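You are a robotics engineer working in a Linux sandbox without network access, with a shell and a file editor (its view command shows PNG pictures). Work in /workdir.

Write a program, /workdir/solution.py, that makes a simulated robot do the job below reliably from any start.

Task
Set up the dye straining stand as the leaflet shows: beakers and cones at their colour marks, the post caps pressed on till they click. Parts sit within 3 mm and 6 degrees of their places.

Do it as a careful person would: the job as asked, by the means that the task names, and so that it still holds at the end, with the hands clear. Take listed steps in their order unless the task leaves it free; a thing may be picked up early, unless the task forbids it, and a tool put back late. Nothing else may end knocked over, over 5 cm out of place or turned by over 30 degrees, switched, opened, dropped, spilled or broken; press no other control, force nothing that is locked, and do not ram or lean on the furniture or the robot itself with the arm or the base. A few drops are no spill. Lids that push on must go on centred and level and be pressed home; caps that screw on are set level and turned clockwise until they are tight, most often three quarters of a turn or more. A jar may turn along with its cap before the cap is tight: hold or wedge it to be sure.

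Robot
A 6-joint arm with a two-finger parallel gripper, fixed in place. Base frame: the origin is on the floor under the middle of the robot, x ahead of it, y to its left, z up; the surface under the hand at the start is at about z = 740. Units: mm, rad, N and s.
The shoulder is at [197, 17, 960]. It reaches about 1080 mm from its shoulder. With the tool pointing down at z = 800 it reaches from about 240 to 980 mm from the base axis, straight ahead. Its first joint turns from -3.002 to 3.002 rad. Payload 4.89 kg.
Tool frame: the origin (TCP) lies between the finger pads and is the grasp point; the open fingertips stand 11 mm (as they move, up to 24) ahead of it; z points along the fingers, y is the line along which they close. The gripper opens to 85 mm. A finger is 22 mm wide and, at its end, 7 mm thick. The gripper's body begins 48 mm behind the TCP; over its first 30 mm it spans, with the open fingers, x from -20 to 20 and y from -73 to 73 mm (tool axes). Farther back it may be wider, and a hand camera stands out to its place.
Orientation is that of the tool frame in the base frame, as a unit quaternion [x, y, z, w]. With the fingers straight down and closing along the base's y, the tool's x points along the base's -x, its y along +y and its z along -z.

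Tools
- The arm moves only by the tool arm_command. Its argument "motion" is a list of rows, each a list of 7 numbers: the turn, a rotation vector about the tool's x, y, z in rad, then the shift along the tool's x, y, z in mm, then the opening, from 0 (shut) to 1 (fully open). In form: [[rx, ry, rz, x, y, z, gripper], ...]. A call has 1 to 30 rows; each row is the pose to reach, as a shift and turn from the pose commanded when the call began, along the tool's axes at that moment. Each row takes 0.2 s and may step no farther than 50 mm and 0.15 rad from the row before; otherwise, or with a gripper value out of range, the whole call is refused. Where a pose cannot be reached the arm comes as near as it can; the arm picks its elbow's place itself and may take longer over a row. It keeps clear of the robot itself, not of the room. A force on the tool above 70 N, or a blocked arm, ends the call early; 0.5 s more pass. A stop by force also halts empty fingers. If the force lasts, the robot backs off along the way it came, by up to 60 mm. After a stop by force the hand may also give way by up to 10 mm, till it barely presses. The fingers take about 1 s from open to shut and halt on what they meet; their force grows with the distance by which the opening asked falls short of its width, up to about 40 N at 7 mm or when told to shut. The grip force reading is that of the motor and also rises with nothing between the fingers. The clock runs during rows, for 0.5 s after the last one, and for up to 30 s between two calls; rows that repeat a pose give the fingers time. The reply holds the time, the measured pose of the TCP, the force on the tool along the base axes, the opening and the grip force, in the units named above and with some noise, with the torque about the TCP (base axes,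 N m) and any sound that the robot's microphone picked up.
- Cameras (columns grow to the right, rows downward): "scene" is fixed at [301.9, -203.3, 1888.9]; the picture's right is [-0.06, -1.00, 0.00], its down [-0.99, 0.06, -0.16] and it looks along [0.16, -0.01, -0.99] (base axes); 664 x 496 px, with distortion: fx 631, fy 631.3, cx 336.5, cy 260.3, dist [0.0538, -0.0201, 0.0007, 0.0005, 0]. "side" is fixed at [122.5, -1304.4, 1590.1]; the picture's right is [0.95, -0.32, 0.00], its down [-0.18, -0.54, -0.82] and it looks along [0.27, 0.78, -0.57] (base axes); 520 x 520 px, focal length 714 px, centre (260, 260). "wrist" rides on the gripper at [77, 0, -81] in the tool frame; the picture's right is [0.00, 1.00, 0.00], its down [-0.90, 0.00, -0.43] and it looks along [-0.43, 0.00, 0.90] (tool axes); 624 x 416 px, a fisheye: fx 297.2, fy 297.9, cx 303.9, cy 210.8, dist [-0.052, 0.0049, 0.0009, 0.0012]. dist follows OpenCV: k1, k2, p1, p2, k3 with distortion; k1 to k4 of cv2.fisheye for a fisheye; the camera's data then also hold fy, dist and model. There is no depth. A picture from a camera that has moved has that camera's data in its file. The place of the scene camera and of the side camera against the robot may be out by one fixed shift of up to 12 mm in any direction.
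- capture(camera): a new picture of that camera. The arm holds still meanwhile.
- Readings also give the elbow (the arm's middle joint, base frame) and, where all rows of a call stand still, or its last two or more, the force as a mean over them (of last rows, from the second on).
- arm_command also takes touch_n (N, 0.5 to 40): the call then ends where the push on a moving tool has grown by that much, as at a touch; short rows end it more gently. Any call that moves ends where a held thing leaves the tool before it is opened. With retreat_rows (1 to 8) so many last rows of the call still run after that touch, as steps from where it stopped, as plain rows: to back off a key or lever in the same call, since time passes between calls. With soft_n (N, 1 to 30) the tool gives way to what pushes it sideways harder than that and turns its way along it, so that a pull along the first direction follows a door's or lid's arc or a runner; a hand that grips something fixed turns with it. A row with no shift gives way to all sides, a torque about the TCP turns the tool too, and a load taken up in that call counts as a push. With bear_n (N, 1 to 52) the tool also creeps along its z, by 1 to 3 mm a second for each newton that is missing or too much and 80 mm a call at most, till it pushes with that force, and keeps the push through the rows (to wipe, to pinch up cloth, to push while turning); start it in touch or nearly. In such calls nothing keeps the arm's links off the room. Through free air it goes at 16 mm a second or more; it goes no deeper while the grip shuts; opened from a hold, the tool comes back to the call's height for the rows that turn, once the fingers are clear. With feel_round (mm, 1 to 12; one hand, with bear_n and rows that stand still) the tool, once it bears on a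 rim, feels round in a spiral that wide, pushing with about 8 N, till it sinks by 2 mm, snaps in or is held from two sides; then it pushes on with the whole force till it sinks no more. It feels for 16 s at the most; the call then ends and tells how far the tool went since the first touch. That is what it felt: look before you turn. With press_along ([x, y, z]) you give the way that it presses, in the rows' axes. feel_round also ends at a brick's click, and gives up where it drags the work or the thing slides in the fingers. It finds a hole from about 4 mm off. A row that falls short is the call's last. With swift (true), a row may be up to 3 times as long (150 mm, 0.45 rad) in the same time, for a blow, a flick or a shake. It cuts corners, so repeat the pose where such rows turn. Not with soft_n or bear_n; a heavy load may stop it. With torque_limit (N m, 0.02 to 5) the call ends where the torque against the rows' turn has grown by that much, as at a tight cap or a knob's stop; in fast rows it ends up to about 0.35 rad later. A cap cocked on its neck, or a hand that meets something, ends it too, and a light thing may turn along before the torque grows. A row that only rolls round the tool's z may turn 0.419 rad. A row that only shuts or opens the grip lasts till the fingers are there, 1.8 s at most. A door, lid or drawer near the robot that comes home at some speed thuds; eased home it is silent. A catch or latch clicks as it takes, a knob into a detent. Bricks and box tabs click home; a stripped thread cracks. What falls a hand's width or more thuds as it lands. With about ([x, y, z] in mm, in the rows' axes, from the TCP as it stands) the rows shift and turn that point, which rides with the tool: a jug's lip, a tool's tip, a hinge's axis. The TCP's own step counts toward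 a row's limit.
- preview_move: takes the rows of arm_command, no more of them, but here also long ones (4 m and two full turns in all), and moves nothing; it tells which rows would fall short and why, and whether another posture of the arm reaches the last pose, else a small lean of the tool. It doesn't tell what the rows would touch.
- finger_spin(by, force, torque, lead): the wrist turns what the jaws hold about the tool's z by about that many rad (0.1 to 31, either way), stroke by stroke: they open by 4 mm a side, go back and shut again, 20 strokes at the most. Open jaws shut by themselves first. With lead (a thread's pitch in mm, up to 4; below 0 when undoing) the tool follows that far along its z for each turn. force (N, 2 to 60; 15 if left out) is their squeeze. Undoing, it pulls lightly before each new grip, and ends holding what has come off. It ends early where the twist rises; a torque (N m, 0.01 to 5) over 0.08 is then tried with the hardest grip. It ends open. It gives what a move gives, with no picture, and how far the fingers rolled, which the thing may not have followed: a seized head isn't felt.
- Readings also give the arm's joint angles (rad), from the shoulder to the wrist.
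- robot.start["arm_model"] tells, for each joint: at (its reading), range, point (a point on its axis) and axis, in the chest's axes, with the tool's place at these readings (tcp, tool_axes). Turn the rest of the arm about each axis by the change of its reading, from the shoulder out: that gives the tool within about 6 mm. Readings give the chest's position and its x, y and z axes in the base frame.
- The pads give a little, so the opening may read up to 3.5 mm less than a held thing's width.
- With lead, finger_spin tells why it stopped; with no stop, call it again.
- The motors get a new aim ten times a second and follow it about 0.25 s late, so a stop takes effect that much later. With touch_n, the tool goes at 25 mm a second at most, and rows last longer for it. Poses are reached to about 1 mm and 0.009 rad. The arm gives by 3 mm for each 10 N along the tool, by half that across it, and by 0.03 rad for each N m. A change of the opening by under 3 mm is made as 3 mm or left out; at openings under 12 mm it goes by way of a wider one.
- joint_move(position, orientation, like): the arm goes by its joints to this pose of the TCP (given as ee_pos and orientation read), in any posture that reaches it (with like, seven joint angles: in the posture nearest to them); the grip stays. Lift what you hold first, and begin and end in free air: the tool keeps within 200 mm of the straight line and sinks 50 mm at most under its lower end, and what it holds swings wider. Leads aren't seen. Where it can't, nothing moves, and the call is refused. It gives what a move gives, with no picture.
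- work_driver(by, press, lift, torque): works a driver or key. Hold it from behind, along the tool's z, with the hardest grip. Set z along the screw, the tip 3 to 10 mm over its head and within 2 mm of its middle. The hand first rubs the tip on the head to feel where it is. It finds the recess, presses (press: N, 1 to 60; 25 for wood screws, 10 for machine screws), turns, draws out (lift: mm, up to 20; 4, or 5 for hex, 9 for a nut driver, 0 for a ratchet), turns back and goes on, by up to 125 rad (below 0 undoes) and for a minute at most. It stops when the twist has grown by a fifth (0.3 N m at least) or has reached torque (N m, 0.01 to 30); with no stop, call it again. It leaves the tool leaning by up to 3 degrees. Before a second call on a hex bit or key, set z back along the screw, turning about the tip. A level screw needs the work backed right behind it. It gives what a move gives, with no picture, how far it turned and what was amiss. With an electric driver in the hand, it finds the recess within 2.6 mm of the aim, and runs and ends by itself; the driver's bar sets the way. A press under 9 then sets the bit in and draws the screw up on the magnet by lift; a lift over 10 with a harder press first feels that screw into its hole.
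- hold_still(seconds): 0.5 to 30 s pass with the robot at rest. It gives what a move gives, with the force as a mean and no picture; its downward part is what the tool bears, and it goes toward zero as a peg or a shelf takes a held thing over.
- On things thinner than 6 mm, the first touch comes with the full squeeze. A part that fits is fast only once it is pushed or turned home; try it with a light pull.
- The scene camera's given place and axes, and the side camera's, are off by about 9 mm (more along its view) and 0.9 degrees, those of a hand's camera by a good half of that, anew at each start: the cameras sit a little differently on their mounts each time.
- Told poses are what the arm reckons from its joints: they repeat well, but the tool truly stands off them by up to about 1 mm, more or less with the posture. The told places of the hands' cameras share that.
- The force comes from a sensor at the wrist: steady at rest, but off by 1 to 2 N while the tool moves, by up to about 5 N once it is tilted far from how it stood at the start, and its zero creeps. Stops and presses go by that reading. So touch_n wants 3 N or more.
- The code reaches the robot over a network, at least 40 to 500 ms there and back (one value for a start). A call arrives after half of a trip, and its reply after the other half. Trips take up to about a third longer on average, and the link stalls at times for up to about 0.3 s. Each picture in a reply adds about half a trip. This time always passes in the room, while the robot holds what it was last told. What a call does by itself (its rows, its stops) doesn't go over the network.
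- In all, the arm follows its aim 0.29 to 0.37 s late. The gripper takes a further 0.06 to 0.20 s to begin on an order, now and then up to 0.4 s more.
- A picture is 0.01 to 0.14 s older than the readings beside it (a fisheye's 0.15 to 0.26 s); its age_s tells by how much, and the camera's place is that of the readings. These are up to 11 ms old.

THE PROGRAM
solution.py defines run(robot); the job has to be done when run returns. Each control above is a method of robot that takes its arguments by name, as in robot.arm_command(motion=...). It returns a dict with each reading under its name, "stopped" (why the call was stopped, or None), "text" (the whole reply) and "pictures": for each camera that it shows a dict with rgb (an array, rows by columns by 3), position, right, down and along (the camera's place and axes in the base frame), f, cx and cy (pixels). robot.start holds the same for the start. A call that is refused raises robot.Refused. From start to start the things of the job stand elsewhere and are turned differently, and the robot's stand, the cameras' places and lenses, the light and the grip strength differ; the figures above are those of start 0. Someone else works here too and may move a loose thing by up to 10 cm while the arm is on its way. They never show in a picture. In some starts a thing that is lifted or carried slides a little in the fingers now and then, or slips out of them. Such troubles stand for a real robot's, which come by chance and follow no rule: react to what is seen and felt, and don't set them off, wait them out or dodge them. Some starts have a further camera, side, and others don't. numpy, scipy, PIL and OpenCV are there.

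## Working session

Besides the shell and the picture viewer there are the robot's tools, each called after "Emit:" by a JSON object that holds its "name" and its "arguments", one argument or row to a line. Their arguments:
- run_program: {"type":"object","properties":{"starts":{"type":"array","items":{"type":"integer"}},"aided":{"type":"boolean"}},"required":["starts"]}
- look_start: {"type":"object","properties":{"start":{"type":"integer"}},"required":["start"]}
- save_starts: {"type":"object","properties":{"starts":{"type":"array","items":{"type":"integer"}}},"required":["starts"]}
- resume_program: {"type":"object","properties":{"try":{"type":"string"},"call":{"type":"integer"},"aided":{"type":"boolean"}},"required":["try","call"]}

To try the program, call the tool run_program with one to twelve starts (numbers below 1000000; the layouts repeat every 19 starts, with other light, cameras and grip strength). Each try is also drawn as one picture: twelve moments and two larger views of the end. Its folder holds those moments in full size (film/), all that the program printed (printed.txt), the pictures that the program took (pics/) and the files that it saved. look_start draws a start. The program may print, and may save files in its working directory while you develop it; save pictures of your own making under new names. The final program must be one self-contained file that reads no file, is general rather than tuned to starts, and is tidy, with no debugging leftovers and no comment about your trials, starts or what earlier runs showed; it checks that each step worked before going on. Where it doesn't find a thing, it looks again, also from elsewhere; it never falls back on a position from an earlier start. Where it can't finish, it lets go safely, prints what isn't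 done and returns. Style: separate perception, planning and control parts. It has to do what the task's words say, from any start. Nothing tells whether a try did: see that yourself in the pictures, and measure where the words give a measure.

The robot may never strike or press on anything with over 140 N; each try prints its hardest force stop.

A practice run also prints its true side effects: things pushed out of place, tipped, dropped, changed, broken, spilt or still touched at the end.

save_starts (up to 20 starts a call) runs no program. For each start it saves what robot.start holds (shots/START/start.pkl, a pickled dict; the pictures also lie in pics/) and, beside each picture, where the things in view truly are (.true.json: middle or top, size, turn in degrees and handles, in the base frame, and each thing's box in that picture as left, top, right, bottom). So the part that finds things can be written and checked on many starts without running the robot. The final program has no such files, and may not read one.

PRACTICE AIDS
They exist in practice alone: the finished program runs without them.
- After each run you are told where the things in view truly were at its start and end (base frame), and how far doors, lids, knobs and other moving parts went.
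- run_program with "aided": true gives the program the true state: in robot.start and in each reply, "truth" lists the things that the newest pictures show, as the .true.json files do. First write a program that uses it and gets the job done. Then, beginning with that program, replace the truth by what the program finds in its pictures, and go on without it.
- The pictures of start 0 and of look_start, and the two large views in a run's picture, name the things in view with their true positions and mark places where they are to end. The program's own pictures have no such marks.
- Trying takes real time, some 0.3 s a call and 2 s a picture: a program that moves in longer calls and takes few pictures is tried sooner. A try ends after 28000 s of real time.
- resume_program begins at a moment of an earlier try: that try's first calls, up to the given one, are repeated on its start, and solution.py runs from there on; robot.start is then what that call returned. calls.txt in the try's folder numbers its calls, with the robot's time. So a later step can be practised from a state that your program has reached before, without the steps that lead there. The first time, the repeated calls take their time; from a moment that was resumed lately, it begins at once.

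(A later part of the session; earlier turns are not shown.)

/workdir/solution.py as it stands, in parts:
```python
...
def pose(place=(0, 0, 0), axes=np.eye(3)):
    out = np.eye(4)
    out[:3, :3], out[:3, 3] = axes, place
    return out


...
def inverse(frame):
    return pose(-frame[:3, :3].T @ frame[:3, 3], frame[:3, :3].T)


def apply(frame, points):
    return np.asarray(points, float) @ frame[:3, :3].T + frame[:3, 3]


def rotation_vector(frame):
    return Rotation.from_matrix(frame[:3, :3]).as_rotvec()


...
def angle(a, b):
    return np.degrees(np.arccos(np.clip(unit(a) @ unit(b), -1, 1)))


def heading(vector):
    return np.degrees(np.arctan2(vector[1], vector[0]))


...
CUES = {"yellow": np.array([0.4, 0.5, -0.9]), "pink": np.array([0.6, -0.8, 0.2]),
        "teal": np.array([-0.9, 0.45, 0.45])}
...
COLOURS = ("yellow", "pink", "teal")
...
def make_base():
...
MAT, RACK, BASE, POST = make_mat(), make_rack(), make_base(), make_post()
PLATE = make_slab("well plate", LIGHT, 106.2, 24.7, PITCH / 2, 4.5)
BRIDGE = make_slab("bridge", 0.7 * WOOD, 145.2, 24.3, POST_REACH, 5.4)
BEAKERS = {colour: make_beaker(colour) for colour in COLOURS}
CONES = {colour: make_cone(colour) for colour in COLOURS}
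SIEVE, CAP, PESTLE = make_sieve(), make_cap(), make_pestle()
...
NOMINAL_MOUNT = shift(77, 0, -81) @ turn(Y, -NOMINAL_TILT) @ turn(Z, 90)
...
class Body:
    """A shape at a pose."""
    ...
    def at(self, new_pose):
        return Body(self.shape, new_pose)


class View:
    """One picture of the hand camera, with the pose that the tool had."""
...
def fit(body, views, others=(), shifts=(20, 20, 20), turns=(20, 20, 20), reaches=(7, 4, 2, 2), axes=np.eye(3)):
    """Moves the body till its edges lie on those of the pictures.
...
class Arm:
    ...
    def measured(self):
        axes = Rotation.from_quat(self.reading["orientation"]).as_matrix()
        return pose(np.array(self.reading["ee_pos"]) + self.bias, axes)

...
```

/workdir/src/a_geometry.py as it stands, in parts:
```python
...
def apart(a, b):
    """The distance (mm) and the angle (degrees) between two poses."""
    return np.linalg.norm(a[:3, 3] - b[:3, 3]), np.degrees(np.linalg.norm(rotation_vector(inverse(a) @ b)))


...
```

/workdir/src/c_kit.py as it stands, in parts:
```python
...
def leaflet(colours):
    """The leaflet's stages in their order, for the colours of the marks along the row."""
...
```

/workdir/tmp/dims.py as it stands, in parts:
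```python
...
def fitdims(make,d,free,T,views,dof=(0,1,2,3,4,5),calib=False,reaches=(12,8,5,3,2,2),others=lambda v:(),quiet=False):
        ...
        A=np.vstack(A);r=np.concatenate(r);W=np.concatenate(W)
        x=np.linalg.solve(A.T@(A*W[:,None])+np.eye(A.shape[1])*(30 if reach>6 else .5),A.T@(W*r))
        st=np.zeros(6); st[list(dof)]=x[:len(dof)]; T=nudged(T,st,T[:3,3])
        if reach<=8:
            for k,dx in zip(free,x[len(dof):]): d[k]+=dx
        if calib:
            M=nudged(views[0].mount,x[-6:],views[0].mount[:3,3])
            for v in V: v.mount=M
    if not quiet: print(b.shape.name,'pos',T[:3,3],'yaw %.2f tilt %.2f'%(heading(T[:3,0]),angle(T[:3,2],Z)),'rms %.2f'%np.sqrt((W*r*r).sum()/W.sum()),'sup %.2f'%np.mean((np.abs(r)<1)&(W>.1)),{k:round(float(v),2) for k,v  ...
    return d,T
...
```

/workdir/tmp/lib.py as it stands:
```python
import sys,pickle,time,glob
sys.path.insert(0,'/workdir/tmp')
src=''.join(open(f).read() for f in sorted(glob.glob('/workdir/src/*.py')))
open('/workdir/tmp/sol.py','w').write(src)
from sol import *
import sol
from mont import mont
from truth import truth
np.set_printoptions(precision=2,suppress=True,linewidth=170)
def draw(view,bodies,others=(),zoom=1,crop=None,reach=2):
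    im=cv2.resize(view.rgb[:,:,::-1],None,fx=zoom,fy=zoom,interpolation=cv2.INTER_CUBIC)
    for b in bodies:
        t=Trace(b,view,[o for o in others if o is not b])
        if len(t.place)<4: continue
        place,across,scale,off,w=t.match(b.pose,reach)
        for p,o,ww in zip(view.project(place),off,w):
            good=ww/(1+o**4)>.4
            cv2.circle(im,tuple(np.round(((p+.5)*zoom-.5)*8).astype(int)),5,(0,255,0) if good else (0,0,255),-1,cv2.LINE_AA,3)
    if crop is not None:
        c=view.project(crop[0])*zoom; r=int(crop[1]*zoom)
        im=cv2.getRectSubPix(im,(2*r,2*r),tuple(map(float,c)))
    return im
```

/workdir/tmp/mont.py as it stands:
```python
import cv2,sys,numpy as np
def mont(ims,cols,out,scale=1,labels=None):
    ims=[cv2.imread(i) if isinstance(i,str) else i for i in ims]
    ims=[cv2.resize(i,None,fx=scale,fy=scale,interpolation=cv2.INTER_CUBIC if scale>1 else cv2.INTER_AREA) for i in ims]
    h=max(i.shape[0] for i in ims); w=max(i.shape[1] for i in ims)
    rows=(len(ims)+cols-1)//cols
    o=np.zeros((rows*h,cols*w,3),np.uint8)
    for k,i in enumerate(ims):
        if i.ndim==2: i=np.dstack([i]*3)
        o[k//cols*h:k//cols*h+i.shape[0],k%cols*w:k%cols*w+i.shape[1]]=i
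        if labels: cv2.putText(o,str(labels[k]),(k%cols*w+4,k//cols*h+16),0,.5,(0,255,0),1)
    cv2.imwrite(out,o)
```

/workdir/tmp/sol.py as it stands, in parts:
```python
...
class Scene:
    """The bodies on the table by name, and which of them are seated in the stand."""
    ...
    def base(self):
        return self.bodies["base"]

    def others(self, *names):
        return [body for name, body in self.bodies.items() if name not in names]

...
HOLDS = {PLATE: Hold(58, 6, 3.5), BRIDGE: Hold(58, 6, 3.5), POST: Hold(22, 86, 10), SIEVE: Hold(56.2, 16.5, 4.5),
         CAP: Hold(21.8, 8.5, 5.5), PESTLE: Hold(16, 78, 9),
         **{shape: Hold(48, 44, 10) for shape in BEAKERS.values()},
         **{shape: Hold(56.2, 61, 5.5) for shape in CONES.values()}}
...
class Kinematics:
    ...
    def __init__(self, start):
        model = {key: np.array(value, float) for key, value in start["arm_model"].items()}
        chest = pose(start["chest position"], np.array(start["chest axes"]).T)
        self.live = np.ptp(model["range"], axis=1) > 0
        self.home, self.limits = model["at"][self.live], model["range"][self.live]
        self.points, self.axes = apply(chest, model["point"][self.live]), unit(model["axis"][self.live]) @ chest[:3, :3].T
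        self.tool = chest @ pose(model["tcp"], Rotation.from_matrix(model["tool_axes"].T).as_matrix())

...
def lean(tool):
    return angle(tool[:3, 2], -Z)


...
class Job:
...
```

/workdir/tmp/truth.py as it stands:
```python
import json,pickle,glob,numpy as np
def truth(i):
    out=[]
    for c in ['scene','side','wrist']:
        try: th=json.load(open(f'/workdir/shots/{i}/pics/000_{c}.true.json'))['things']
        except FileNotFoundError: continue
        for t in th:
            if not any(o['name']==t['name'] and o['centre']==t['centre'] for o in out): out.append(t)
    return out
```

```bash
        near = [other for other in others if other.near(tool[:3, 3], 190)]
        points = np.concatenate([other.skin for other in near] + [np.zeros((1, 3))])
        back = backed_off(tool, body)
        gap = hand.gap(shift(z=9) @ tool, points)
        cost += 0.25 * max(0.0, 11 - gap) ** 2
        if cost >= bound or gap < 1.5 or hand.gap(tool, points) < 1.0 or hand.gap(tool, body.skin) < -1.5:
            return NO_WAY
        if lean(tool) > 5 and min(hand.gap(between(tool, back, share), points) for share in (0.3, 0.6, 1)) < 3:
            return NO_WAY
        postures = [self.kinematics.solve(at) for at in (tool, back, shift(z=85) @ tool)]
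        if any(joints is None for joints in postures) or np.ptp(postures, axis=0)[5] > 1:
            return NO_WAY
        links = self.kinematics.links(postures[0])
        if min([links[:, 2].min() - self.scene.level] + [other.distance(links).min() for other in others]) < 72:
            return NO_WAY
        return cost + 0.3 * abs(postures[0][5]) + 12 * max(0.0, 0.6 - min(joints[2] for joints in postures))

    @staticmethod
    def grips(shape):
        """The tool's poses on a shape, with the fingers' opening and how much each departs from the plain grip."""
        hold, out = HOLDS[shape], []
        tilts = np.arange(-30, 31, 6) if shape.flat else np.arange(-174, 181, 6)
        for tilt, ease, side, along, gap in product(tilts, (0, 1.5, 3), (0, 6, -6), (0, 37, -37)[:3 if shape.flat else 1], (7, 3.5)):
            if side == 0 or abs(np.sin(np.radians(tilt))) > 0.4:
                tip = hold.depth - ease - fingertip(hold.width)
                grip = shift(along, 0, hold.height) @ turn(Y, 180 + tilt) @ shift(side, 0, tip)
                out.append((1.5 * ease + 0.3 * abs(side) + 0.12 * abs(along) + 2 * (7 - gap), grip, hold.width + 2 * gap))
        return out

    def transfer(self, name, goals, steepest=33, shunned=()):
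        """The best plan that takes a part to one of the goal poses, or None. Shunned tool poses have failed before."""
        body, others = self.scene.bodies[name], self.scene.others(name)
        starts, width = spun_poses(body), HOLDS[body.shape].width

        def least_lean(poses, grip):
            return np.degrees(np.arccos(np.clip(-(np.array(poses)[:, 2, :3] @ grip[:3, 2]).min(), -1, 1)))

        def best_of(poses, grip, hand, limit, bound):
            best = (bound, None)
            for at in poses:
                tool = at @ grip
                if lean(tool) <= limit and abs(tool[2, 1]) < 0.36:
                    doubt = 8.0 * sum(np.less(apart(tool, failed), (25, 25)).all() for failed in shunned)
                    cost = doubt + self.cost(tool, body.at(at), hand, others, best[0] - doubt)
                    best = (cost, at) if cost < best[0] else best
            return best

        options = [(price, least_lean(starts, grip), least_lean(goals, grip), grip, opening)
                   for price, grip, opening in self.grips(body.shape)]
        best, plan = 90.0, None
        for price, first, second, grip, opening in sorted(options, key=lambda o: o[0] + 0.25 * (o[1] + o[2])):
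            if price + 0.25 * (first + second) >= best - 1.5:
                break
            if first <= 58 and second <= steepest:
                hand = Hand(opening, width)
                taking, start = best_of(starts, grip, hand, 58, best - price - 0.25 * second)
                if start is not None:
                    leaving, goal = best_of(goals, grip, hand, steepest, best - price - taking)
                    if goal is not None:
                        best, plan = price + taking + leaving, Plan(grip, start, goal, opening)
        return plan

    def free_spots(self, name):
        """Places on the mat with room around them, the best first."""
        body, frame = self.scene.bodies[name], (self.scene.mat or self.scene.base).pose
        grid = np.array([(x, y, 0) for x in range(-360, 361, 30) for y in range(-100, 101, 25)], float)
        spots = apply(frame, grid) * (1, 1, 0) + self.scene.level * Z
        room = np.min([other.distance(spots + 10 * Z) for other in self.scene.others(name)], axis=0)
        reach = np.linalg.norm(spots[:, :2] - self.kinematics.points[0, :2], axis=1)
        merit = np.minimum(room, 150) - 0.03 * np.linalg.norm(spots - body.middle, axis=1) - 0.3 * np.abs(reach - 520)
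        chosen = []
        for k in np.argsort(-merit):
            if room[k] > body.shape.radius + 25 and all(np.linalg.norm(spots[k] - spot) > 80 for spot in chosen):
                chosen.append(spots[k])
        return chosen[:3]

    def regrip(self, name, shunned=()):
        """A plan that sets a part down where it can be taken better: upright, or else on its side."""
        body = self.scene.bodies[name]
        rests = [] if body.shape in CONES.values() else [resting(body.shape, 0, 12 if body.shape.symmetry else 24)]
        if angle(body.axis, Z) > 120:
            tilt = 65 if body.shape in CONES.values() else 90
            rests.append(resting(body.shape, tilt, 12, (0, 180)))
        for poses, spot in product(rests, self.free_spots(name)):
            plan = self.transfer(name, [pose(spot) @ at for at in poses], 58, shunned)
            if plan:
                return plan
        return None

    def route(self, start, joints, target, held=None):
        """Poses that lead up, across at a height that clears everything near, and down to the target."""
        goal = self.kinematics.solve(target)
        outline = np.concatenate([Hand(20, FULL_OPENING).outline] + ([held.skin[::7]] if held else []))
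        turning = apart(start, target)[1] if goal is None else np.degrees(np.abs(goal - joints).max())
        count = int(max(np.linalg.norm((target - start)[:2, 3]) / 40, turning / 15)) + 1
        way = []
        for share in np.linspace(0, 1, count + 1):
            at = between(start, target, share)
            if goal is not None and 0 < share < 1:
                at[:3, :3] = self.kinematics.chain(joints + share * (goal - joints))[2][:3, :3]
            reach = 190 + (held.shape.radius if held else 0)
            tops = [body.top for body in self.scene.others() if body.near(np.append(at[:2, 3], body.middle[2]), reach)]
            at[2, 3] = max(tops + [self.scene.level + 60]) + 22 - (outline @ at[2, :3]).min()
            way.append(at)
        heights = np.maximum([at[2, 3] for at in way], min(start[2, 3], target[2, 3]))
        for k, at in enumerate(way):
            at[2, 3] = max(heights - 25 * np.abs(np.arange(count + 1) - k))
        way[0][2, 3], way[-1][2, 3] = max(way[0][2, 3], start[2, 3]), max(way[-1][2, 3], target[2, 3])
        return way + [target]
E
cat > src/h_arm.py <<'E'


# ======================================================================================
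# Control: the arm
# ======================================================================================

class Arm:
    """Moves the tool to poses in the base frame and keeps the last readings."""

    def __init__(self, robot):
        self.robot, self.reading = robot, robot.start
        self.mount = NOMINAL_MOUNT
        self.bias = np.zeros(3)
        self.aim = self.measured
        self.grip = min(self.opening, FULL_OPENING)
        self.heard = ""

    @property
    def measured(self):
        axes = Rotation.from_quat(self.reading["orientation"]).as_matrix()
        return pose(np.array(self.reading["ee_pos"]) + self.bias, axes)

    @property
    def opening(self):
        return self.reading["opening"]

    @property
    def force(self):
        return np.array(self.reading["force"])

    @property
    def joints(self):
        return np.array(self.reading["joint angles"])

    def rows_to(self, targets, step):
        rows, last = [], self.aim
        for target in targets:
            distance, turning = apart(last, target)
            count = int(max(distance / step, turning / 7.5)) + 1
            rows += [between(last, target, (k + 1) / count) for k in range(count)]
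            last = target
        return rows

    def send(self, poses, **options):
        changes = [inverse(self.aim) @ at for at in poses]
        motion = [[*map(float, rotation_vector(c)), *map(float, c[:3, 3]), self.grip / FULL_OPENING] for c in changes]
        self.reading = self.robot.arm_command(motion=motion, **options)
        self.heard += self.reading["text"]
        distance, turning = apart(self.measured, poses[-1])
        arrived = not self.reading["stopped"] and distance < 5 and turning < 2
        self.aim = poses[-1] if arrived else self.measured
        return arrived

    def move(self, *targets, step=42.0, **options):
        """Goes through the poses in straight lines. Tells whether it got to the last one."""
        rows = self.rows_to(targets, step)
        return all(self.send(rows[k:k + 30], **options) for k in range(0, len(rows), 30))

    def set_grip(self, opening):
        self.grip = float(np.clip(opening, 0, FULL_OPENING))
        self.send([self.aim])

    def bear(self, force, rows, **options):
        """Pushes straight down with that force for some rows."""
        self.send([self.aim] * rows, bear_n=force, press_along=[float(v) for v in -self.aim[2, :3]], **options)
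        self.aim = self.measured

    def look(self):
        """A picture from the hand at rest. The camera's told place is the finest reading of the tool's pose."""
        time.sleep(0.35)
        view = View(self.robot.capture(camera="wrist")["pictures"]["wrist"], self.mount, self.opening)
        self.bias = view.tool[:3, 3] - self.reading["ee_pos"]
        self.aim = view.tool
        return view
E
cat > src/i_job.py <<'E'


# ======================================================================================
# Control: the job
# ======================================================================================

class Setback(Exception):
    """A step went wrong in a way that a fresh try may mend."""


class Job:
    """Works through the leaflet, looking before and after each step."""

    def __init__(self, robot):
        self.arm, self.kinematics = Arm(robot), Kinematics(robot.start)
        self.scene = self.planner = None
        self.stages = leaflet(COLOURS)
        self.held = None        # the part in the fingers, in the tool's frame
        self.shunned = []       # tool poses at which a grip has failed

    # Moving and looking

    def carried(self, tool):
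        return [self.held.at(tool @ self.held.pose)] if self.held else []

    def gripping(self):
        return -4.5 < self.arm.opening - HOLDS[self.held.shape].width < 2.5

    def move(self, *targets, **options):
        """Moves the arm, and notices if the held part is lost on the way."""
        arrived = self.arm.move(*targets, **options)
        if self.held and not self.gripping():
            fallen, self.held = self.carried(self.arm.measured)[0], None
            self.scene.add(fallen)
            raise Setback(f"the {fallen.shape.name} slipped out of the fingers")
        return arrived

    def travel(self, target):
        if apart(self.arm.aim, target) < (15, 0) and apart(self.arm.aim, target)[1] < 12:
            way = [target]
        else:
            way = self.planner.route(self.arm.aim, self.arm.joints[self.kinematics.live], target, self.held)
        return self.move(*way) or self.move(target) if False else self.move(*way)

    def look_from(self, place, height, yaw=0.0, pitch=5.0):
        """A view from above a place, or from as near to there as the arm reaches."""
        inward = unit((self.scene.base.middle - place) * (1, 1, 0))
        for k in range(8):
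            target = pointing_down(*(place + 30 * k * inward)[:2], self.scene.level + height, yaw, pitch)
            if self.kinematics.solve(target) is not None:
                self.travel(target)
                break
        return self.arm.look()

    # Taking stock

    def find_stand(self):
        """Finds the base, and learns from several views of it how the camera sits on the hand."""
        arm, level = self.arm, TABLE_GUESS + MAT_HEIGHT
        height = level + 320
        arm.grip = FULL_OPENING
        arm.move(shift(z=max(height - arm.aim[2, 3], 0)) @ arm.aim)
        for bearing, reach in product((-33, 0, -60, 30), (530, 680, 400)):
            arm.move(pointing_down(*apply(turn(Z, bearing), reach * X)[:2], height))
            views = [arm.look()]
            base = find_base(views[0], level)
            if base:
                break
        else:
            raise Setback("the stand's base was not found")
        self.scene = Scene(base)
        self.planner = Planner(self.kinematics, self.scene)
        for yaw, pitch in ((0, -18), (0, 25), (80, 0), (-90, 0)):
            target = pointing_down(*base.middle[:2], self.scene.level + 190, yaw, pitch)
            if self.kinematics.solve(target) is not None:
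                self.travel(target)
                views.append(arm.look())
        arm.mount, base = calibrate(base, views)
        colours = read_marks(base, views)
        self.stages = leaflet(colours)
        base = Body(make_base([CUES[colour] for colour in colours]), base.pose)
        arm.mount, base = calibrate(base, views)
        self.scene = self.planner.scene = Scene(base)
        return views[0]

    def survey(self, overview):
        """Looks along the table till every part has been seen."""
        scene, steps = self.scene, [step for stage in self.stages for step in stage]
        for forward, sideways, yaw in ((-45, (-390, -195, 0, 195, 390), 0), (60, (480, 290, 90, -90, -290, -480), -25),
                                       (-130, (-480, -290, -90, 90, 290, 480), 25)):
            views = [self.look_from(scene.base.middle + (forward, y, 0), 260, yaw) for y in sideways]
            if scene.mat is None and overview:
                scene.find_mat([overview] + views)
            if not scene.add_parts(steps, views):
                return

    def seek(self, name):
        """Looks for a loose part from several sides, then all over the table."""
        body, views = self.scene.bodies[name], []
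        self.arm.grip = FULL_OPENING
        for offset, yaw in (((0, 0, 0), 0), ((0, 90, 0), -50), ((0, -90, 0), 50), ((90, 0, 0), 0), ((-110, 0, 0), 0)):
            views.append(self.look_from(body.middle + offset, 240, yaw))
            if len(views) > 1 and self.scene.locate(name, views[-3:]):
                return
        del self.scene.bodies[name]
        self.survey(None)

    # Picking up

    def choose(self, step):
        """A loose part for the step and a plan for it: straight to its seat if that can be."""
        scene = self.scene
        if not scene.loose(step.shape):
            self.survey(None)
        names = sorted(scene.loose(step.shape), key=lambda name: (angle(scene.bodies[name].axis, Z) > 30, np.linalg.norm(
            scene.bodies[name].middle - scene.base.middle)))
        goals = spun_poses(Body(step.shape, scene.seat(step)))
        for name in names:
            if plan := self.planner.transfer(name, goals, shunned=self.shunned):
                return name, plan, True
        for name in names:
            if plan := self.planner.regrip(name, self.shunned):
                return name, plan, False
        if names:
            self.seek(names[0])
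        raise Setback(f"no {step.shape.name} was found that the hand can take")

    def approach(self, name, plan):
        """Stops above the part and measures it. Tells whether the plan still holds."""
        scene, body = self.scene, self.scene.bodies[name]
        self.arm.grip = FULL_OPENING
        if not self.travel(backed_off(plan.start @ plan.grip, body)):
            self.shunned.append(plan.start @ plan.grip)
            raise Setback(f"the arm did not get to the {body.shape.name}")
        view = self.arm.look()
        scene.review(view)
        if not scene.locate(name, [view]):
            self.seek(name)
            return False
        body = scene.bodies[name]
        start = like_pose(body, plan.start)
        distance, turning = apart(start, plan.start)
        plan.start, hand = start, Hand(plan.opening, HOLDS[body.shape].width)
        return distance < 12 and turning < 8 and self.planner.cost(start @ plan.grip, body, hand, scene.others(name)) < 90

    def grasp(self, name, plan):
        arm, body = self.arm, self.scene.bodies[name]
        tool = plan.start @ plan.grip
        back = backed_off(tool, body)
        arm.grip = plan.opening
        arm.move(back, back, back, back)
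        if arm.move(tool, step=6, touch_n=4):
            arm.set_grip(HOLDS[body.shape].width - 8)
            self.held = body.at(inverse(plan.grip))
            if self.gripping():
                del self.scene.bodies[name]
                return
            self.held = None
            arm.set_grip(plan.opening)
        self.shunned.append(tool)
        arm.move(back, step=15)
        raise Setback(f"the fingers did not close on the {body.shape.name}")

    # Setting down

    def watch_held(self):
        """A view in which the held part has been measured anew."""
        view = self.arm.look()
        sighting = fit_held(self.carried(view.tool)[0], view, self.scene.others())
        if sighting.support > 0.4:
            self.held = self.held.at(inverse(view.tool) @ sighting.body.pose)
        return view

    def holding_at(self, at, rise=0.0):
        """The tool's pose that puts the held part at a pose, or that far above it."""
        return shift(z=rise) @ at @ inverse(self.held.pose)

    def let_go(self, opening):
        """Opens the fingers and backs away. Returns the name of the part, which is loose again."""
        arm, body = self.arm, self.carried(self.arm.measured)[0]
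        self.held = None
        arm.set_grip(opening)
        arm.move(backed_off(arm.aim, body), step=14)
        return self.scene.add(body)

    def set_down(self, goal, opening):
        """Sets the held part on the mat, softly."""
        self.move(shift(z=40) @ self.arm.aim, step=14)
        self.travel(self.holding_at(goal, 35))
        self.watch_held()
        self.move(self.holding_at(goal, 8), step=10)
        self.move(self.holding_at(goal, -4), step=1, touch_n=3)
        return self.let_go(opening)

    def line_up(self, step, goal, views):
        """Brings the held part just above its seat, going by pictures of both. Returns the seat."""
        scene = self.scene
        for _ in range(4):
            views[1:] = [self.watch_held()]
            held = self.carried(views[-1].tool)
            scene.fit_stand(views, held)
            for name in step.holders:
                if name in scene.seated:
                    scene.fit_seated(name, views, held)
            goal = like_pose(Body(step.shape, scene.seat(step)), goal)
            hover = self.holding_at(goal, step.entry + 7)
            distance, turning = apart(self.arm.aim, hover)
            if not self.move(hover, step=15):
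                raise Setback(f"the {step.name} could not be brought over its place")
            if distance < 1.5 and turning < 0.6:
                break
        return goal

    def insert(self, step, plan):
        """Lowers the held part into its seat, and tries again where it comes to rest too high."""
        arm, goal = self.arm, plan.goal
        self.move(shift(z=60) @ arm.aim, step=15)
        aside = shift(y=60 * step.shape.flat)
        if not self.travel(self.holding_at(goal, step.entry + 45) @ aside):
            raise Setback(f"the {step.name} could not be carried to the stand")
        views = [self.watch_held()]
        self.scene.review(views[0], self.carried(views[0].tool))
        self.scene.fit_stand(views, self.carried(views[0].tool))
        goal = like_pose(Body(step.shape, self.scene.seat(step)), goal)
        self.move(self.holding_at(goal, step.entry + 45), self.holding_at(goal, step.entry + 7), step=20)
        for miss in (0 * X, 0 * X, X, -X, Y, -Y):
            goal = self.line_up(step, goal, views)
            aim = goal @ pose(1.2 * miss)
            self.move(self.holding_at(aim, step.entry + 3), step=4)
            self.move(self.holding_at(aim, -3), step=1.5, touch_n=5)
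            if self.settled(step, goal):
                return
            self.move(self.holding_at(goal, step.entry + 7), step=5)
        raise Setback(f"the {step.name} would not go into its place")

    def height_over(self, goal):
        return misfit(self.carried(self.arm.measured)[0], goal)[1]

    def settled(self, step, goal):
        """Whether the held part is down in its seat; a cap is pressed home for that."""
        if step.shape is CAP:
            return self.height_over(goal) < 9 and self.press_cap(goal)
        if 1.5 < self.height_over(goal) < step.entry - 2.5:
            self.arm.bear(9, 6, soft_n=2)
            self.watch_held()
        return self.height_over(goal) < 1.5

    def press_cap(self, goal):
        self.arm.heard = ""
        for force in (32, 44):
            self.arm.bear(force, 8)
            if "click" in self.arm.heard:
                break
        self.arm.bear(3, 5)
        return True

    def verify(self, step, name):
        """Checks by sight that the part is in its seat, and counts it to the stand if so."""
        scene, views = self.scene, []
        self.arm.set_grip(FULL_OPENING)
        for offset in (0 * X, 35 * Y + 20 * Z, -35 * Y + 20 * Z):
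            if views:
                self.arm.move(pose(offset[2] * Z) @ views[0].tool @ pose(offset * Y))
            views.append(self.arm.look())
            scene.fit_stand(views)
            seat = like_pose(Body(step.shape, scene.seat(step)), scene.bodies[name].pose)
            sighting = fit(Body(step.shape, seat), views, scene.others(name), (3, 3, 3), (3, 3, 3))
            sideways, upward, turning = misfit(sighting.body, seat)
            if sighting.support > 0.45 and sideways < 2 and abs(upward) < 1.8 and turning < 3.5:
                del scene.bodies[name]
                scene.bodies[step.name], scene.seated[step.name] = Body(step.shape, seat), step
                for _ in range(2):
                    scene.fit_seated(step.name, views)
                return
        scene.bodies[name] = sighting.body
        raise Setback(f"the {step.name} does not sit in its place")

    # The whole job

    def attempt(self, step):
        for _ in range(8):
            name, plan, final = self.choose(step)
            if self.approach(name, plan):
                self.grasp(name, plan)
                if final:
                    self.insert(step, plan)
                    return self.verify(step, self.let_go(plan.opening))
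                self.set_down(plan.goal, plan.opening)
        raise Setback(f"the {step.name} could not be taken the right way up")

    def run(self):
        self.survey(self.find_stand())
        for stage in self.stages:
            for step in stage * 3:
                if step.name not in self.scene.seated:
                    try:
                        self.attempt(step)
                    except Setback as setback:
                        print(f"Setback: {setback}.")
                        if self.held:
                            self.let_go(FULL_OPENING)
            if any(step.name not in self.scene.seated for step in stage):
                break
        self.arm.move(shift(z=100) @ self.arm.aim)


def run(robot):
    Job(robot).run()
E
python3 - <<'E'
s=open('/workdir/src/i_job.py').read()
s=s.replace('''        if apart(self.arm.aim, target) < (15, 0) and apart(self.arm.aim, target)[1] < 12:
            way = [target]
        else:
            way = self.planner.route(self.arm.aim, self.arm.joints[self.kinematics.live], target, self.held)
        return self.move(*way) or self.move(target) if False else self.move(*way)
''','''        if np.less(apart(self.arm.aim, target), (15, 12)).all():
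            return self.move(target)
        return self.move(*self.planner.route(self.arm.aim, self.arm.joints[self.kinematics.live], target, self.held))
''').replace('''class Setback(Exception)''','''TABLE_GUESS = 740.0


class Setback(Exception)''')
open('/workdir/src/i_job.py','w').write(s)
E
cat > tmp/t5.py <<'E'
from lib import *
C=pickle.load(open('cal6.pkl','rb'))
for s in map(int,sys.argv[1:]):
    L=pickle.load(open(f'/workdir/runs/006_start{s}/log.pkl','rb'))
    m,bp=C[s]; t=time.time()
    V=[View(l['pic'],m,l['opening']) for l in L]
    base=Body(BASE,bp); cols=read_marks(base,V[:5]); sc=Scene(base); sc.find_mat(V[:1]+V[5:])
    stages=leaflet(cols); steps=sum(stages,[])
    miss=sc.add_parts(steps,V[5:])
    print(s,cols,sc.mat is not None,'missing',[x.name for x in miss],'%.1fs'%(time.time()-t), [(n,round(angle(b.axis,Z))) for n,b in sc.bodies.items() if angle(b.axis,Z)>.5])
    K=Kinematics(pickle.load(open(f'/workdir/shots/{s}/start.pkl','rb'))); P=Planner(K,sc)
    for st in steps:
        t=time.time()
        names=sc.loose(st.shape); seat=sc.seat(st)
        if names:
            name=names[0]; txt=''
            for k in range(3):
                p=P.transfer(name,spun_poses(Body(st.shape,seat))); fin=p is not None
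                p=p or P.regrip(name)
                if p is None: txt+=' NONE'; break
                a,b=p.start@p.grip,p.goal@p.grip
                txt+=' [%s lean %.0f yaw %.0f -> lean %.0f yaw %.0f, gap %.1f]'%(a[:2,3].round(),lean(a),heading(-a[:3,0]),lean(b),heading(-b[:3,0]),(p.opening-HOLDS[st.shape].width)/2)
                if fin: break
                sc.bodies[name]=Body(st.shape,p.goal)
            if s==int(sys.argv[1]) or 'lean 0 yaw' not in txt or txt.count('lean 0')<2 or time.time()-t>3: print('  ',st.name,txt,'%.1fs'%(time.time()-t))
            del sc.bodies[name]
        sc.bodies[st.name]=Body(st.shape,seat); sc.seated[st.name]=st
E
cd tmp; python3 t5.py 0 8 12 14
```

```text
0 ['yellow', 'pink', 'teal'] True missing [] 20.8s [('loose teal beaker 0', 17)]
   well plate  [[316. 166.] lean 0 yaw 94 -> lean 0 yaw -90, gap 7.0] 0.1s
   first post  [[552.  62.] lean 0 yaw -1 -> lean 0 yaw 0, gap 7.0] 0.1s
   second post  [[552. 142.] lean 0 yaw 2 -> lean 0 yaw -90, gap 7.0] 0.1s
   yellow beaker  [[447.  64.] lean 0 yaw -15 -> lean 0 yaw -60, gap 7.0] 0.4s
   pink beaker  [[450. -53.] lean 0 yaw -30 -> lean 0 yaw -45, gap 7.0] 0.3s
   teal beaker  [[427. 212.] lean 5 yaw 88 -> lean 12 yaw -60, gap 7.0] 0.3s
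   bridge  [[ 348. -239.] lean 0 yaw -90 -> lean 0 yaw -90, gap 7.0] 0.1s
   first cap  [[ 350. -570.] lean 0 yaw -75 -> lean 0 yaw -45, gap 7.0] 3.4s
   second cap  [[ 323. -475.] lean 0 yaw -75 -> lean 0 yaw -45, gap 7.0] 4.1s
   yellow cone  [[ 550. -618.] lean 0 yaw -60 -> lean 0 yaw -45, gap 7.0] 0.3s
   pink cone  [[ 549. -470.] lean 0 yaw -60 -> lean 0 yaw -45, gap 7.0] 0.4s
   teal cone  [[ 550. -544.] lean 0 yaw -60 -> lean 0 yaw -45, gap 7.0] 0.4s
   sieve for the yellow cone  [[ 439. -537.] lean 0 yaw -60 -> lean 0 yaw -30, gap 7.0] 0.7s
   sieve for the pink cone  [[ 459. -444.] lean 0 yaw 15 -> lean 0 yaw -45, gap 7.0] 0.4s
   sieve for the teal cone  [[ 362. -659.] lean 0 yaw -75 -> lean 0 yaw -45, gap 7.0] 0.4s
   pestle  [[558. -40.] lean 6 yaw 15 -> lean 6 yaw 0, gap 7.0] 2.6s
8 ['yellow', 'pink', 'teal'] True missing [] 22.1s []
   second cap  [[ 308. -574.] lean 0 yaw -75 -> lean 0 yaw -30, gap 7.0] 3.4s
   yellow cone  [[ 593. -766.] lean 12 yaw -60 -> lean 12 yaw -60, gap 7.0] 3.6s
   pestle  [[ 604. -128.] lean 12 yaw -30 -> lean 12 yaw -165, gap 7.0] 5.0s
12 ['yellow', 'pink', 'teal'] True missing [] 21.1s [('loose teal beaker 0', 17)]
   teal beaker  [[568.  62.] lean 5 yaw 89 -> lean 12 yaw -60, gap 7.0] 0.4s
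   first cap  [[ 459. -647.] lean 0 yaw -75 -> lean 0 yaw -45, gap 7.0] 4.4s
   second cap  [[ 422. -609.] lean 0 yaw -75 -> lean 0 yaw -45, gap 7.0] 4.2s
   yellow cone  [[ 643. -765.] lean 18 yaw -60 -> lean 18 yaw -45, gap 7.0] 13.8s
   teal cone  [[ 645. -694.] lean 6 yaw -60 -> lean 6 yaw -45, gap 7.0] 4.6s
   sieve for the pink cone  [[ 561. -607.] lean 6 yaw 15 -> lean 6 yaw -45, gap 7.0] 1.2s
   sieve for the teal cone  [[ 491. -798.] lean 6 yaw -60 -> lean 6 yaw -45, gap 7.0] 1.7s
   pestle  [[ 626. -194.] lean 6 yaw -75 -> lean 6 yaw -0, gap 7.0] 2.6s
14 ['yellow', 'pink', 'teal'] True missing [] 28.8s []
   well plate  [[245.  84.] lean 24 yaw 80 -> lean 24 yaw -88, gap 7.0] 6.0s
   second cap  [[ 269. -480.] lean 0 yaw -75 -> lean 0 yaw -45, gap 7.0] 5.4s
   pestle  [[483. -26.] lean 6 yaw -15 -> lean 6 yaw -0, gap 7.0] 5.4s
```

```bash
cd /workdir && cat > tmp/devtail.py <<'E'


# ---- development logging ----
import pickle, traceback, functools, os
np.set_printoptions(precision=2, suppress=True, linewidth=190)
class _D: log=None; job=None; n=0; t0=time.time()
def dprint(*a):
    if _D.log is None: _D.log=open('dev.txt','w',buffering=1)
    print(*a,file=_D.log)
def _p(at): return '(%.1f %.1f %.1f | yaw %.1f tilt %.1f)'%(*at[:3,3],heading(at[:3,0]),angle(at[:3,2],Z))
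def _wrap(cls,name,after=None,before=None):
    f=getattr(cls,name)
    @functools.wraps(f)
    def g(*a,**k):
        b=before(*a,**k) if before else None
        r=f(*a,**k)
        if after: after(r,b,*a,**k)
        return r
    setattr(cls,name,g)
def _look(v,b,arm):
    j=_D.job; _D.n+=1
    os.makedirs('v',exist_ok=True)
    d=dict(rgb=cv2.imencode('.png',v.rgb)[1],tool=v.tool,mount=v.mount,opening=v.opening,focal=v.focal,centre=v.centre,bend=v.bend,
           bodies={n:(x.shape.name,x.pose) for n,x in j.scene.bodies.items()} if j.scene else {},held=(j.held.shape.name,j.held.pose) if j.held else None,mat=j.scene.mat.pose if j.scene and j.scene.mat else None)
    pickle.dump(d,open('v/%03d.pkl'%_D.n,'wb'))
    dprint('   look',_D.n,'t=%.0f'%arm.reading['time'],'aim-view',(b[:3,3]-v.tool[:3,3]),'%.2f'%apart(b,v.tool)[1])
_wrap(Arm,'look',_look,lambda arm:arm.aim.copy())
def _send(r,b,arm,poses,**o):
    txt=[l for l in arm.reading['text'].split('\n') if l.split(':')[0] not in ('time','ee_pos','orientation','force','moment','opening','grasp_force','joint angles','elbow',"joints allow a turn about the tool's z of",'chest position','chest axes')]
    if o or not r or txt:
        dprint('   send',len(poses),{k:v for k,v in o.items() if k!='press_along'},'ok' if r else 'NOT','short',poses[-1][:3,3]-arm.measured[:3,3],'F',arm.force,'op',arm.opening,' '.join(txt)[:230])
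_wrap(Arm,'send',_send)
_wrap(Job,'attempt',before=lambda j,s:dprint('STEP',s.name,'t=%.0f real=%.0f'%(j.arm.reading['time'],time.time()-_D.t0)))
_wrap(Job,'choose',lambda r,b,j,s:dprint('  plan',r[0],'final' if r[2] else 'REGRIP',_p(r[1].start),'lean %.0f/%.0f yaw %.0f/%.0f open %.0f'%(lean(r[1].start@r[1].grip),lean(r[1].goal@r[1].grip),heading(-(r[1].start@r[1].grip)[:3,0]),heading(-(r[1].goal@r[1].grip)[:3,0]),r[1].opening)))
_wrap(Scene,'locate',lambda r,b,s,n,v,*a:dprint('  locate',n,r,_p(s.bodies[n].pose),'moved',s.bodies[n].middle-b,'sup %.2f'%fit(s.bodies[n],v,s.others(n),(.01,)*3,(.01,)*3,(2,)).support),lambda s,n,v,*a:s.bodies[n].middle)
def _rev(r,b,s,*a):
    for n,x in b.items():
        if x is not s.bodies[n]: dprint('  REVIEW moved',n,s.bodies[n].middle-x.middle)
_wrap(Scene,'review',_rev,lambda s,*a:dict(s.bodies))
_wrap(Scene,'add_parts',lambda r,b,s,*a:dprint('  parts missing',[x.name for x in r],'mat',s.mat is not None,[(n,round(angle(x.axis,Z))) for n,x in s.bodies.items() if angle(x.axis,Z)>1]))
_wrap(Scene,'fit_stand',lambda r,b,s,*a:dprint('    stand',r,s.base.pose[:3,3]-b[:3,3],'%.2f'%apart(b,s.base.pose)[1]),lambda s,*a:s.base.pose)
_wrap(Scene,'fit_seated',lambda r,b,s,n,*a:dprint('    seated',n,s.bodies[n].pose[:3,3]-b[:3,3],'rel',apply(inverse(s.base.pose@s.seated[n].seat),s.bodies[n].pose[:3,3])),lambda s,n,*a:s.bodies[n].pose)
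_wrap(Job,'grasp',lambda r,b,j,*a:dprint('  grasped op',j.arm.opening,'of',HOLDS[j.held.shape].width,'gf',j.arm.reading['grasp_force']))
_fit_held=fit_held
def fit_held(held,view,others):
    r=_fit_held(held,view,others); R=view.tool[:3,:3]
    dprint('    held sup %.2f n %d'%(r.support,r.count),'d',R.T@(r.body.middle-held.middle),'rot',np.degrees(R.T@rotation_vector(r.body.pose@inverse(held.pose))))
    return r
_misfit=misfit
def misfit(body,seat):
    r=_misfit(body,seat); dprint('    misfit',np.array(r)); return r
_run=run
def run(robot):
    init=Job.__init__
    def patched(self,robot): init(self,robot); _D.job=self
    Job.__init__=patched
    ex=Setback.__init__
    def sb(self,*a): dprint('SETBACK',*a); ex(self,*a)
    Setback.__init__=sb
    try: _run(robot)
    except Exception: dprint(traceback.format_exc()); raise
    finally: dprint('END real=%.0f'%(time.time()-_D.t0))
E
cat > build.sh <<'E'
#!/bin/bash
cd /workdir
if [ "$1" = final ]; then cat src/*.py > solution.py; else cat src/*.py tmp/devtail.py > solution.py; fi
python3 -c "import ast;ast.parse(open('/workdir/solution.py').read())" && wc -l solution.py
E
chmod +x build.sh; rm -rf .git; ./build.sh
cat >> tmp/lib.py <<'E'
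SHAPES={s.name:s for s in [RACK,make_base([CUES[c] for c in COLOURS]),POST,PLATE,BRIDGE,SIEVE,CAP,PESTLE,*BEAKERS.values(),*CONES.values()]}
def rdir(r): return sorted(glob.glob(f'/workdir/runs/*{r}'))[-1]
def load(r,k):
    d=pickle.load(open(f'{rdir(r)}/v/{k:03d}.pkl','rb'))
    cam=d['tool']@NOMINAL_MOUNT
    v=View(dict(position=cam[:3,3],right=cam[:3,0],down=cam[:3,1],along=cam[:3,2],f=d['focal'][0],fy=d['focal'][1],cx=d['centre'][0],cy=d['centre'][1],dist=d['bend'],model='fisheye',rgb=cv2.imdecode(d['rgb'],1)),d['mount'],d['opening'])
    B={n:Body(SHAPES[s],p) for n,(s,p) in d['bodies'].items()}
    H=Body(SHAPES[d['held'][0]],v.tool@d['held'][1]) if d['held'] else None
    v.mat=Body(MAT,d['mat']) if d['mat'] is not None else None
    return v,B,H
def scene_of(v,B):
    sc=Scene(B['base']); sc.bodies=dict(B); sc.mat=v.mat
    steps={s.name:s for st in leaflet(COLOURS) for s in st}
    sc.seated={n:steps[n] for n in B if n in steps}
    return sc
E
cat > tmp/show.py <<'E'
from lib import *
r=sys.argv[1]; ks=[int(k) for k in sys.argv[2].split(',')]; z=float(sys.argv[3]) if len(sys.argv)>3 else 1; raw=len(sys.argv)>4
ims=[]
for k in ks:
    v,B,H=load(r,k); bs=list(B.values())+([H] if H else [])
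    ims.append(draw(v,[] if raw else bs,bs,z)[:,int(50*z):int(560*z)])
mont(ims,min(len(ims),max(1,int(1600/(510*z)))),'/workdir/tmp/a.png',1,ks)
E
```

```text
1750 solution.py
```

Emit:
{"name": "run_program", "arguments": {
  "starts": [1]
}}

```text
start 1: the program ran to its end; ended at 1162 s after 656 calls; force stops 0; side effects: none; picture: runs/007_start1/film.png
truly, at the start (base frame, mm): stand base middle [430.0, -240.0, 765.0], turned -90.0 degrees; well plate middle [331.0, 59.0, 755.0], turned 101.0 degrees; bridge middle [274.0, -227.0, 755.0], turned 102.0 degrees; square post middle [500.0, 140.0, 816.0], turned -90.0 degrees; square post middle [500.0, 60.0, 816.0], turned -90.0 degrees; yellow beaker middle [447.0, 60.0, 778.0], turned 74.0 degrees; yellow filter cone middle [495.0, -619.0, 789.0], turned -90.0 degrees; mesh sieve middle [407.0, -457.0, 759.0], turned -45.0 degrees; pink beaker middle [422.0, -17.0, 778.0], turned -7.0 degrees; pink filter cone middle [495.0, -471.0, 789.0], turned -90.0 degrees; mesh sieve middle [409.0, -556.0, 759.0], turned -22.0 degrees; teal beaker middle [435.0, 181.0, 778.0], turned -74.0 degrees; teal filter cone middle [495.0, -545.0, 789.0], turned -90.0 degrees; mesh sieve middle [398.0, -658.0, 759.0], turned 31.0 degrees; pestle middle [483.0, -57.0, 795.0], turned -80.0 degrees; post cap middle [262.0, -528.0, 758.0], turned -90.0 degrees
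truly, at the end (base frame, mm): stand base middle [430.0, -240.0, 765.0], turned -90.0 degrees; well plate middle [449.0, -240.0, 777.0], turned 90.0 degrees; bridge middle [448.0, -240.0, 872.0], turned 90.0 degrees; square post middle [448.0, -368.0, 822.0], turned 180.0 degrees; square post middle [448.0, -112.0, 822.0], turned -90.0 degrees; yellow beaker middle [450.0, -166.0, 800.0], turned 29.0 degrees; yellow filter cone middle [495.0, -619.0, 789.0], turned -90.0 degrees; mesh sieve middle [407.0, -457.0, 759.0], turned -45.0 degrees; pink beaker middle [449.0, -240.0, 800.0], turned -14.0 degrees; pink filter cone middle [495.0, -471.0, 789.0], turned -90.0 degrees; mesh sieve middle [409.0, -556.0, 759.0], turned -22.0 degrees; teal beaker middle [448.0, -315.0, 800.0], turned -134.0 degrees; teal filter cone middle [495.0, -545.0, 789.0], turned -90.0 degrees; mesh sieve middle [398.0, -658.0, 759.0], turned 31.0 degrees; pestle middle [483.0, -57.0, 795.0], turned -80.0 degrees; post cap middle [499.0, 121.0, 758.0], turned 1.0 degrees
Setback: the first cap could not be brought over its place.
Setback: the second cap could not be taken the right way up.
Setback: the first cap could not be taken the right way up.
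Setback: the second cap could not be taken the right way up.
Setback: the first cap could not be taken the right way up.
Setback: the second cap could not be taken the right way up.
```

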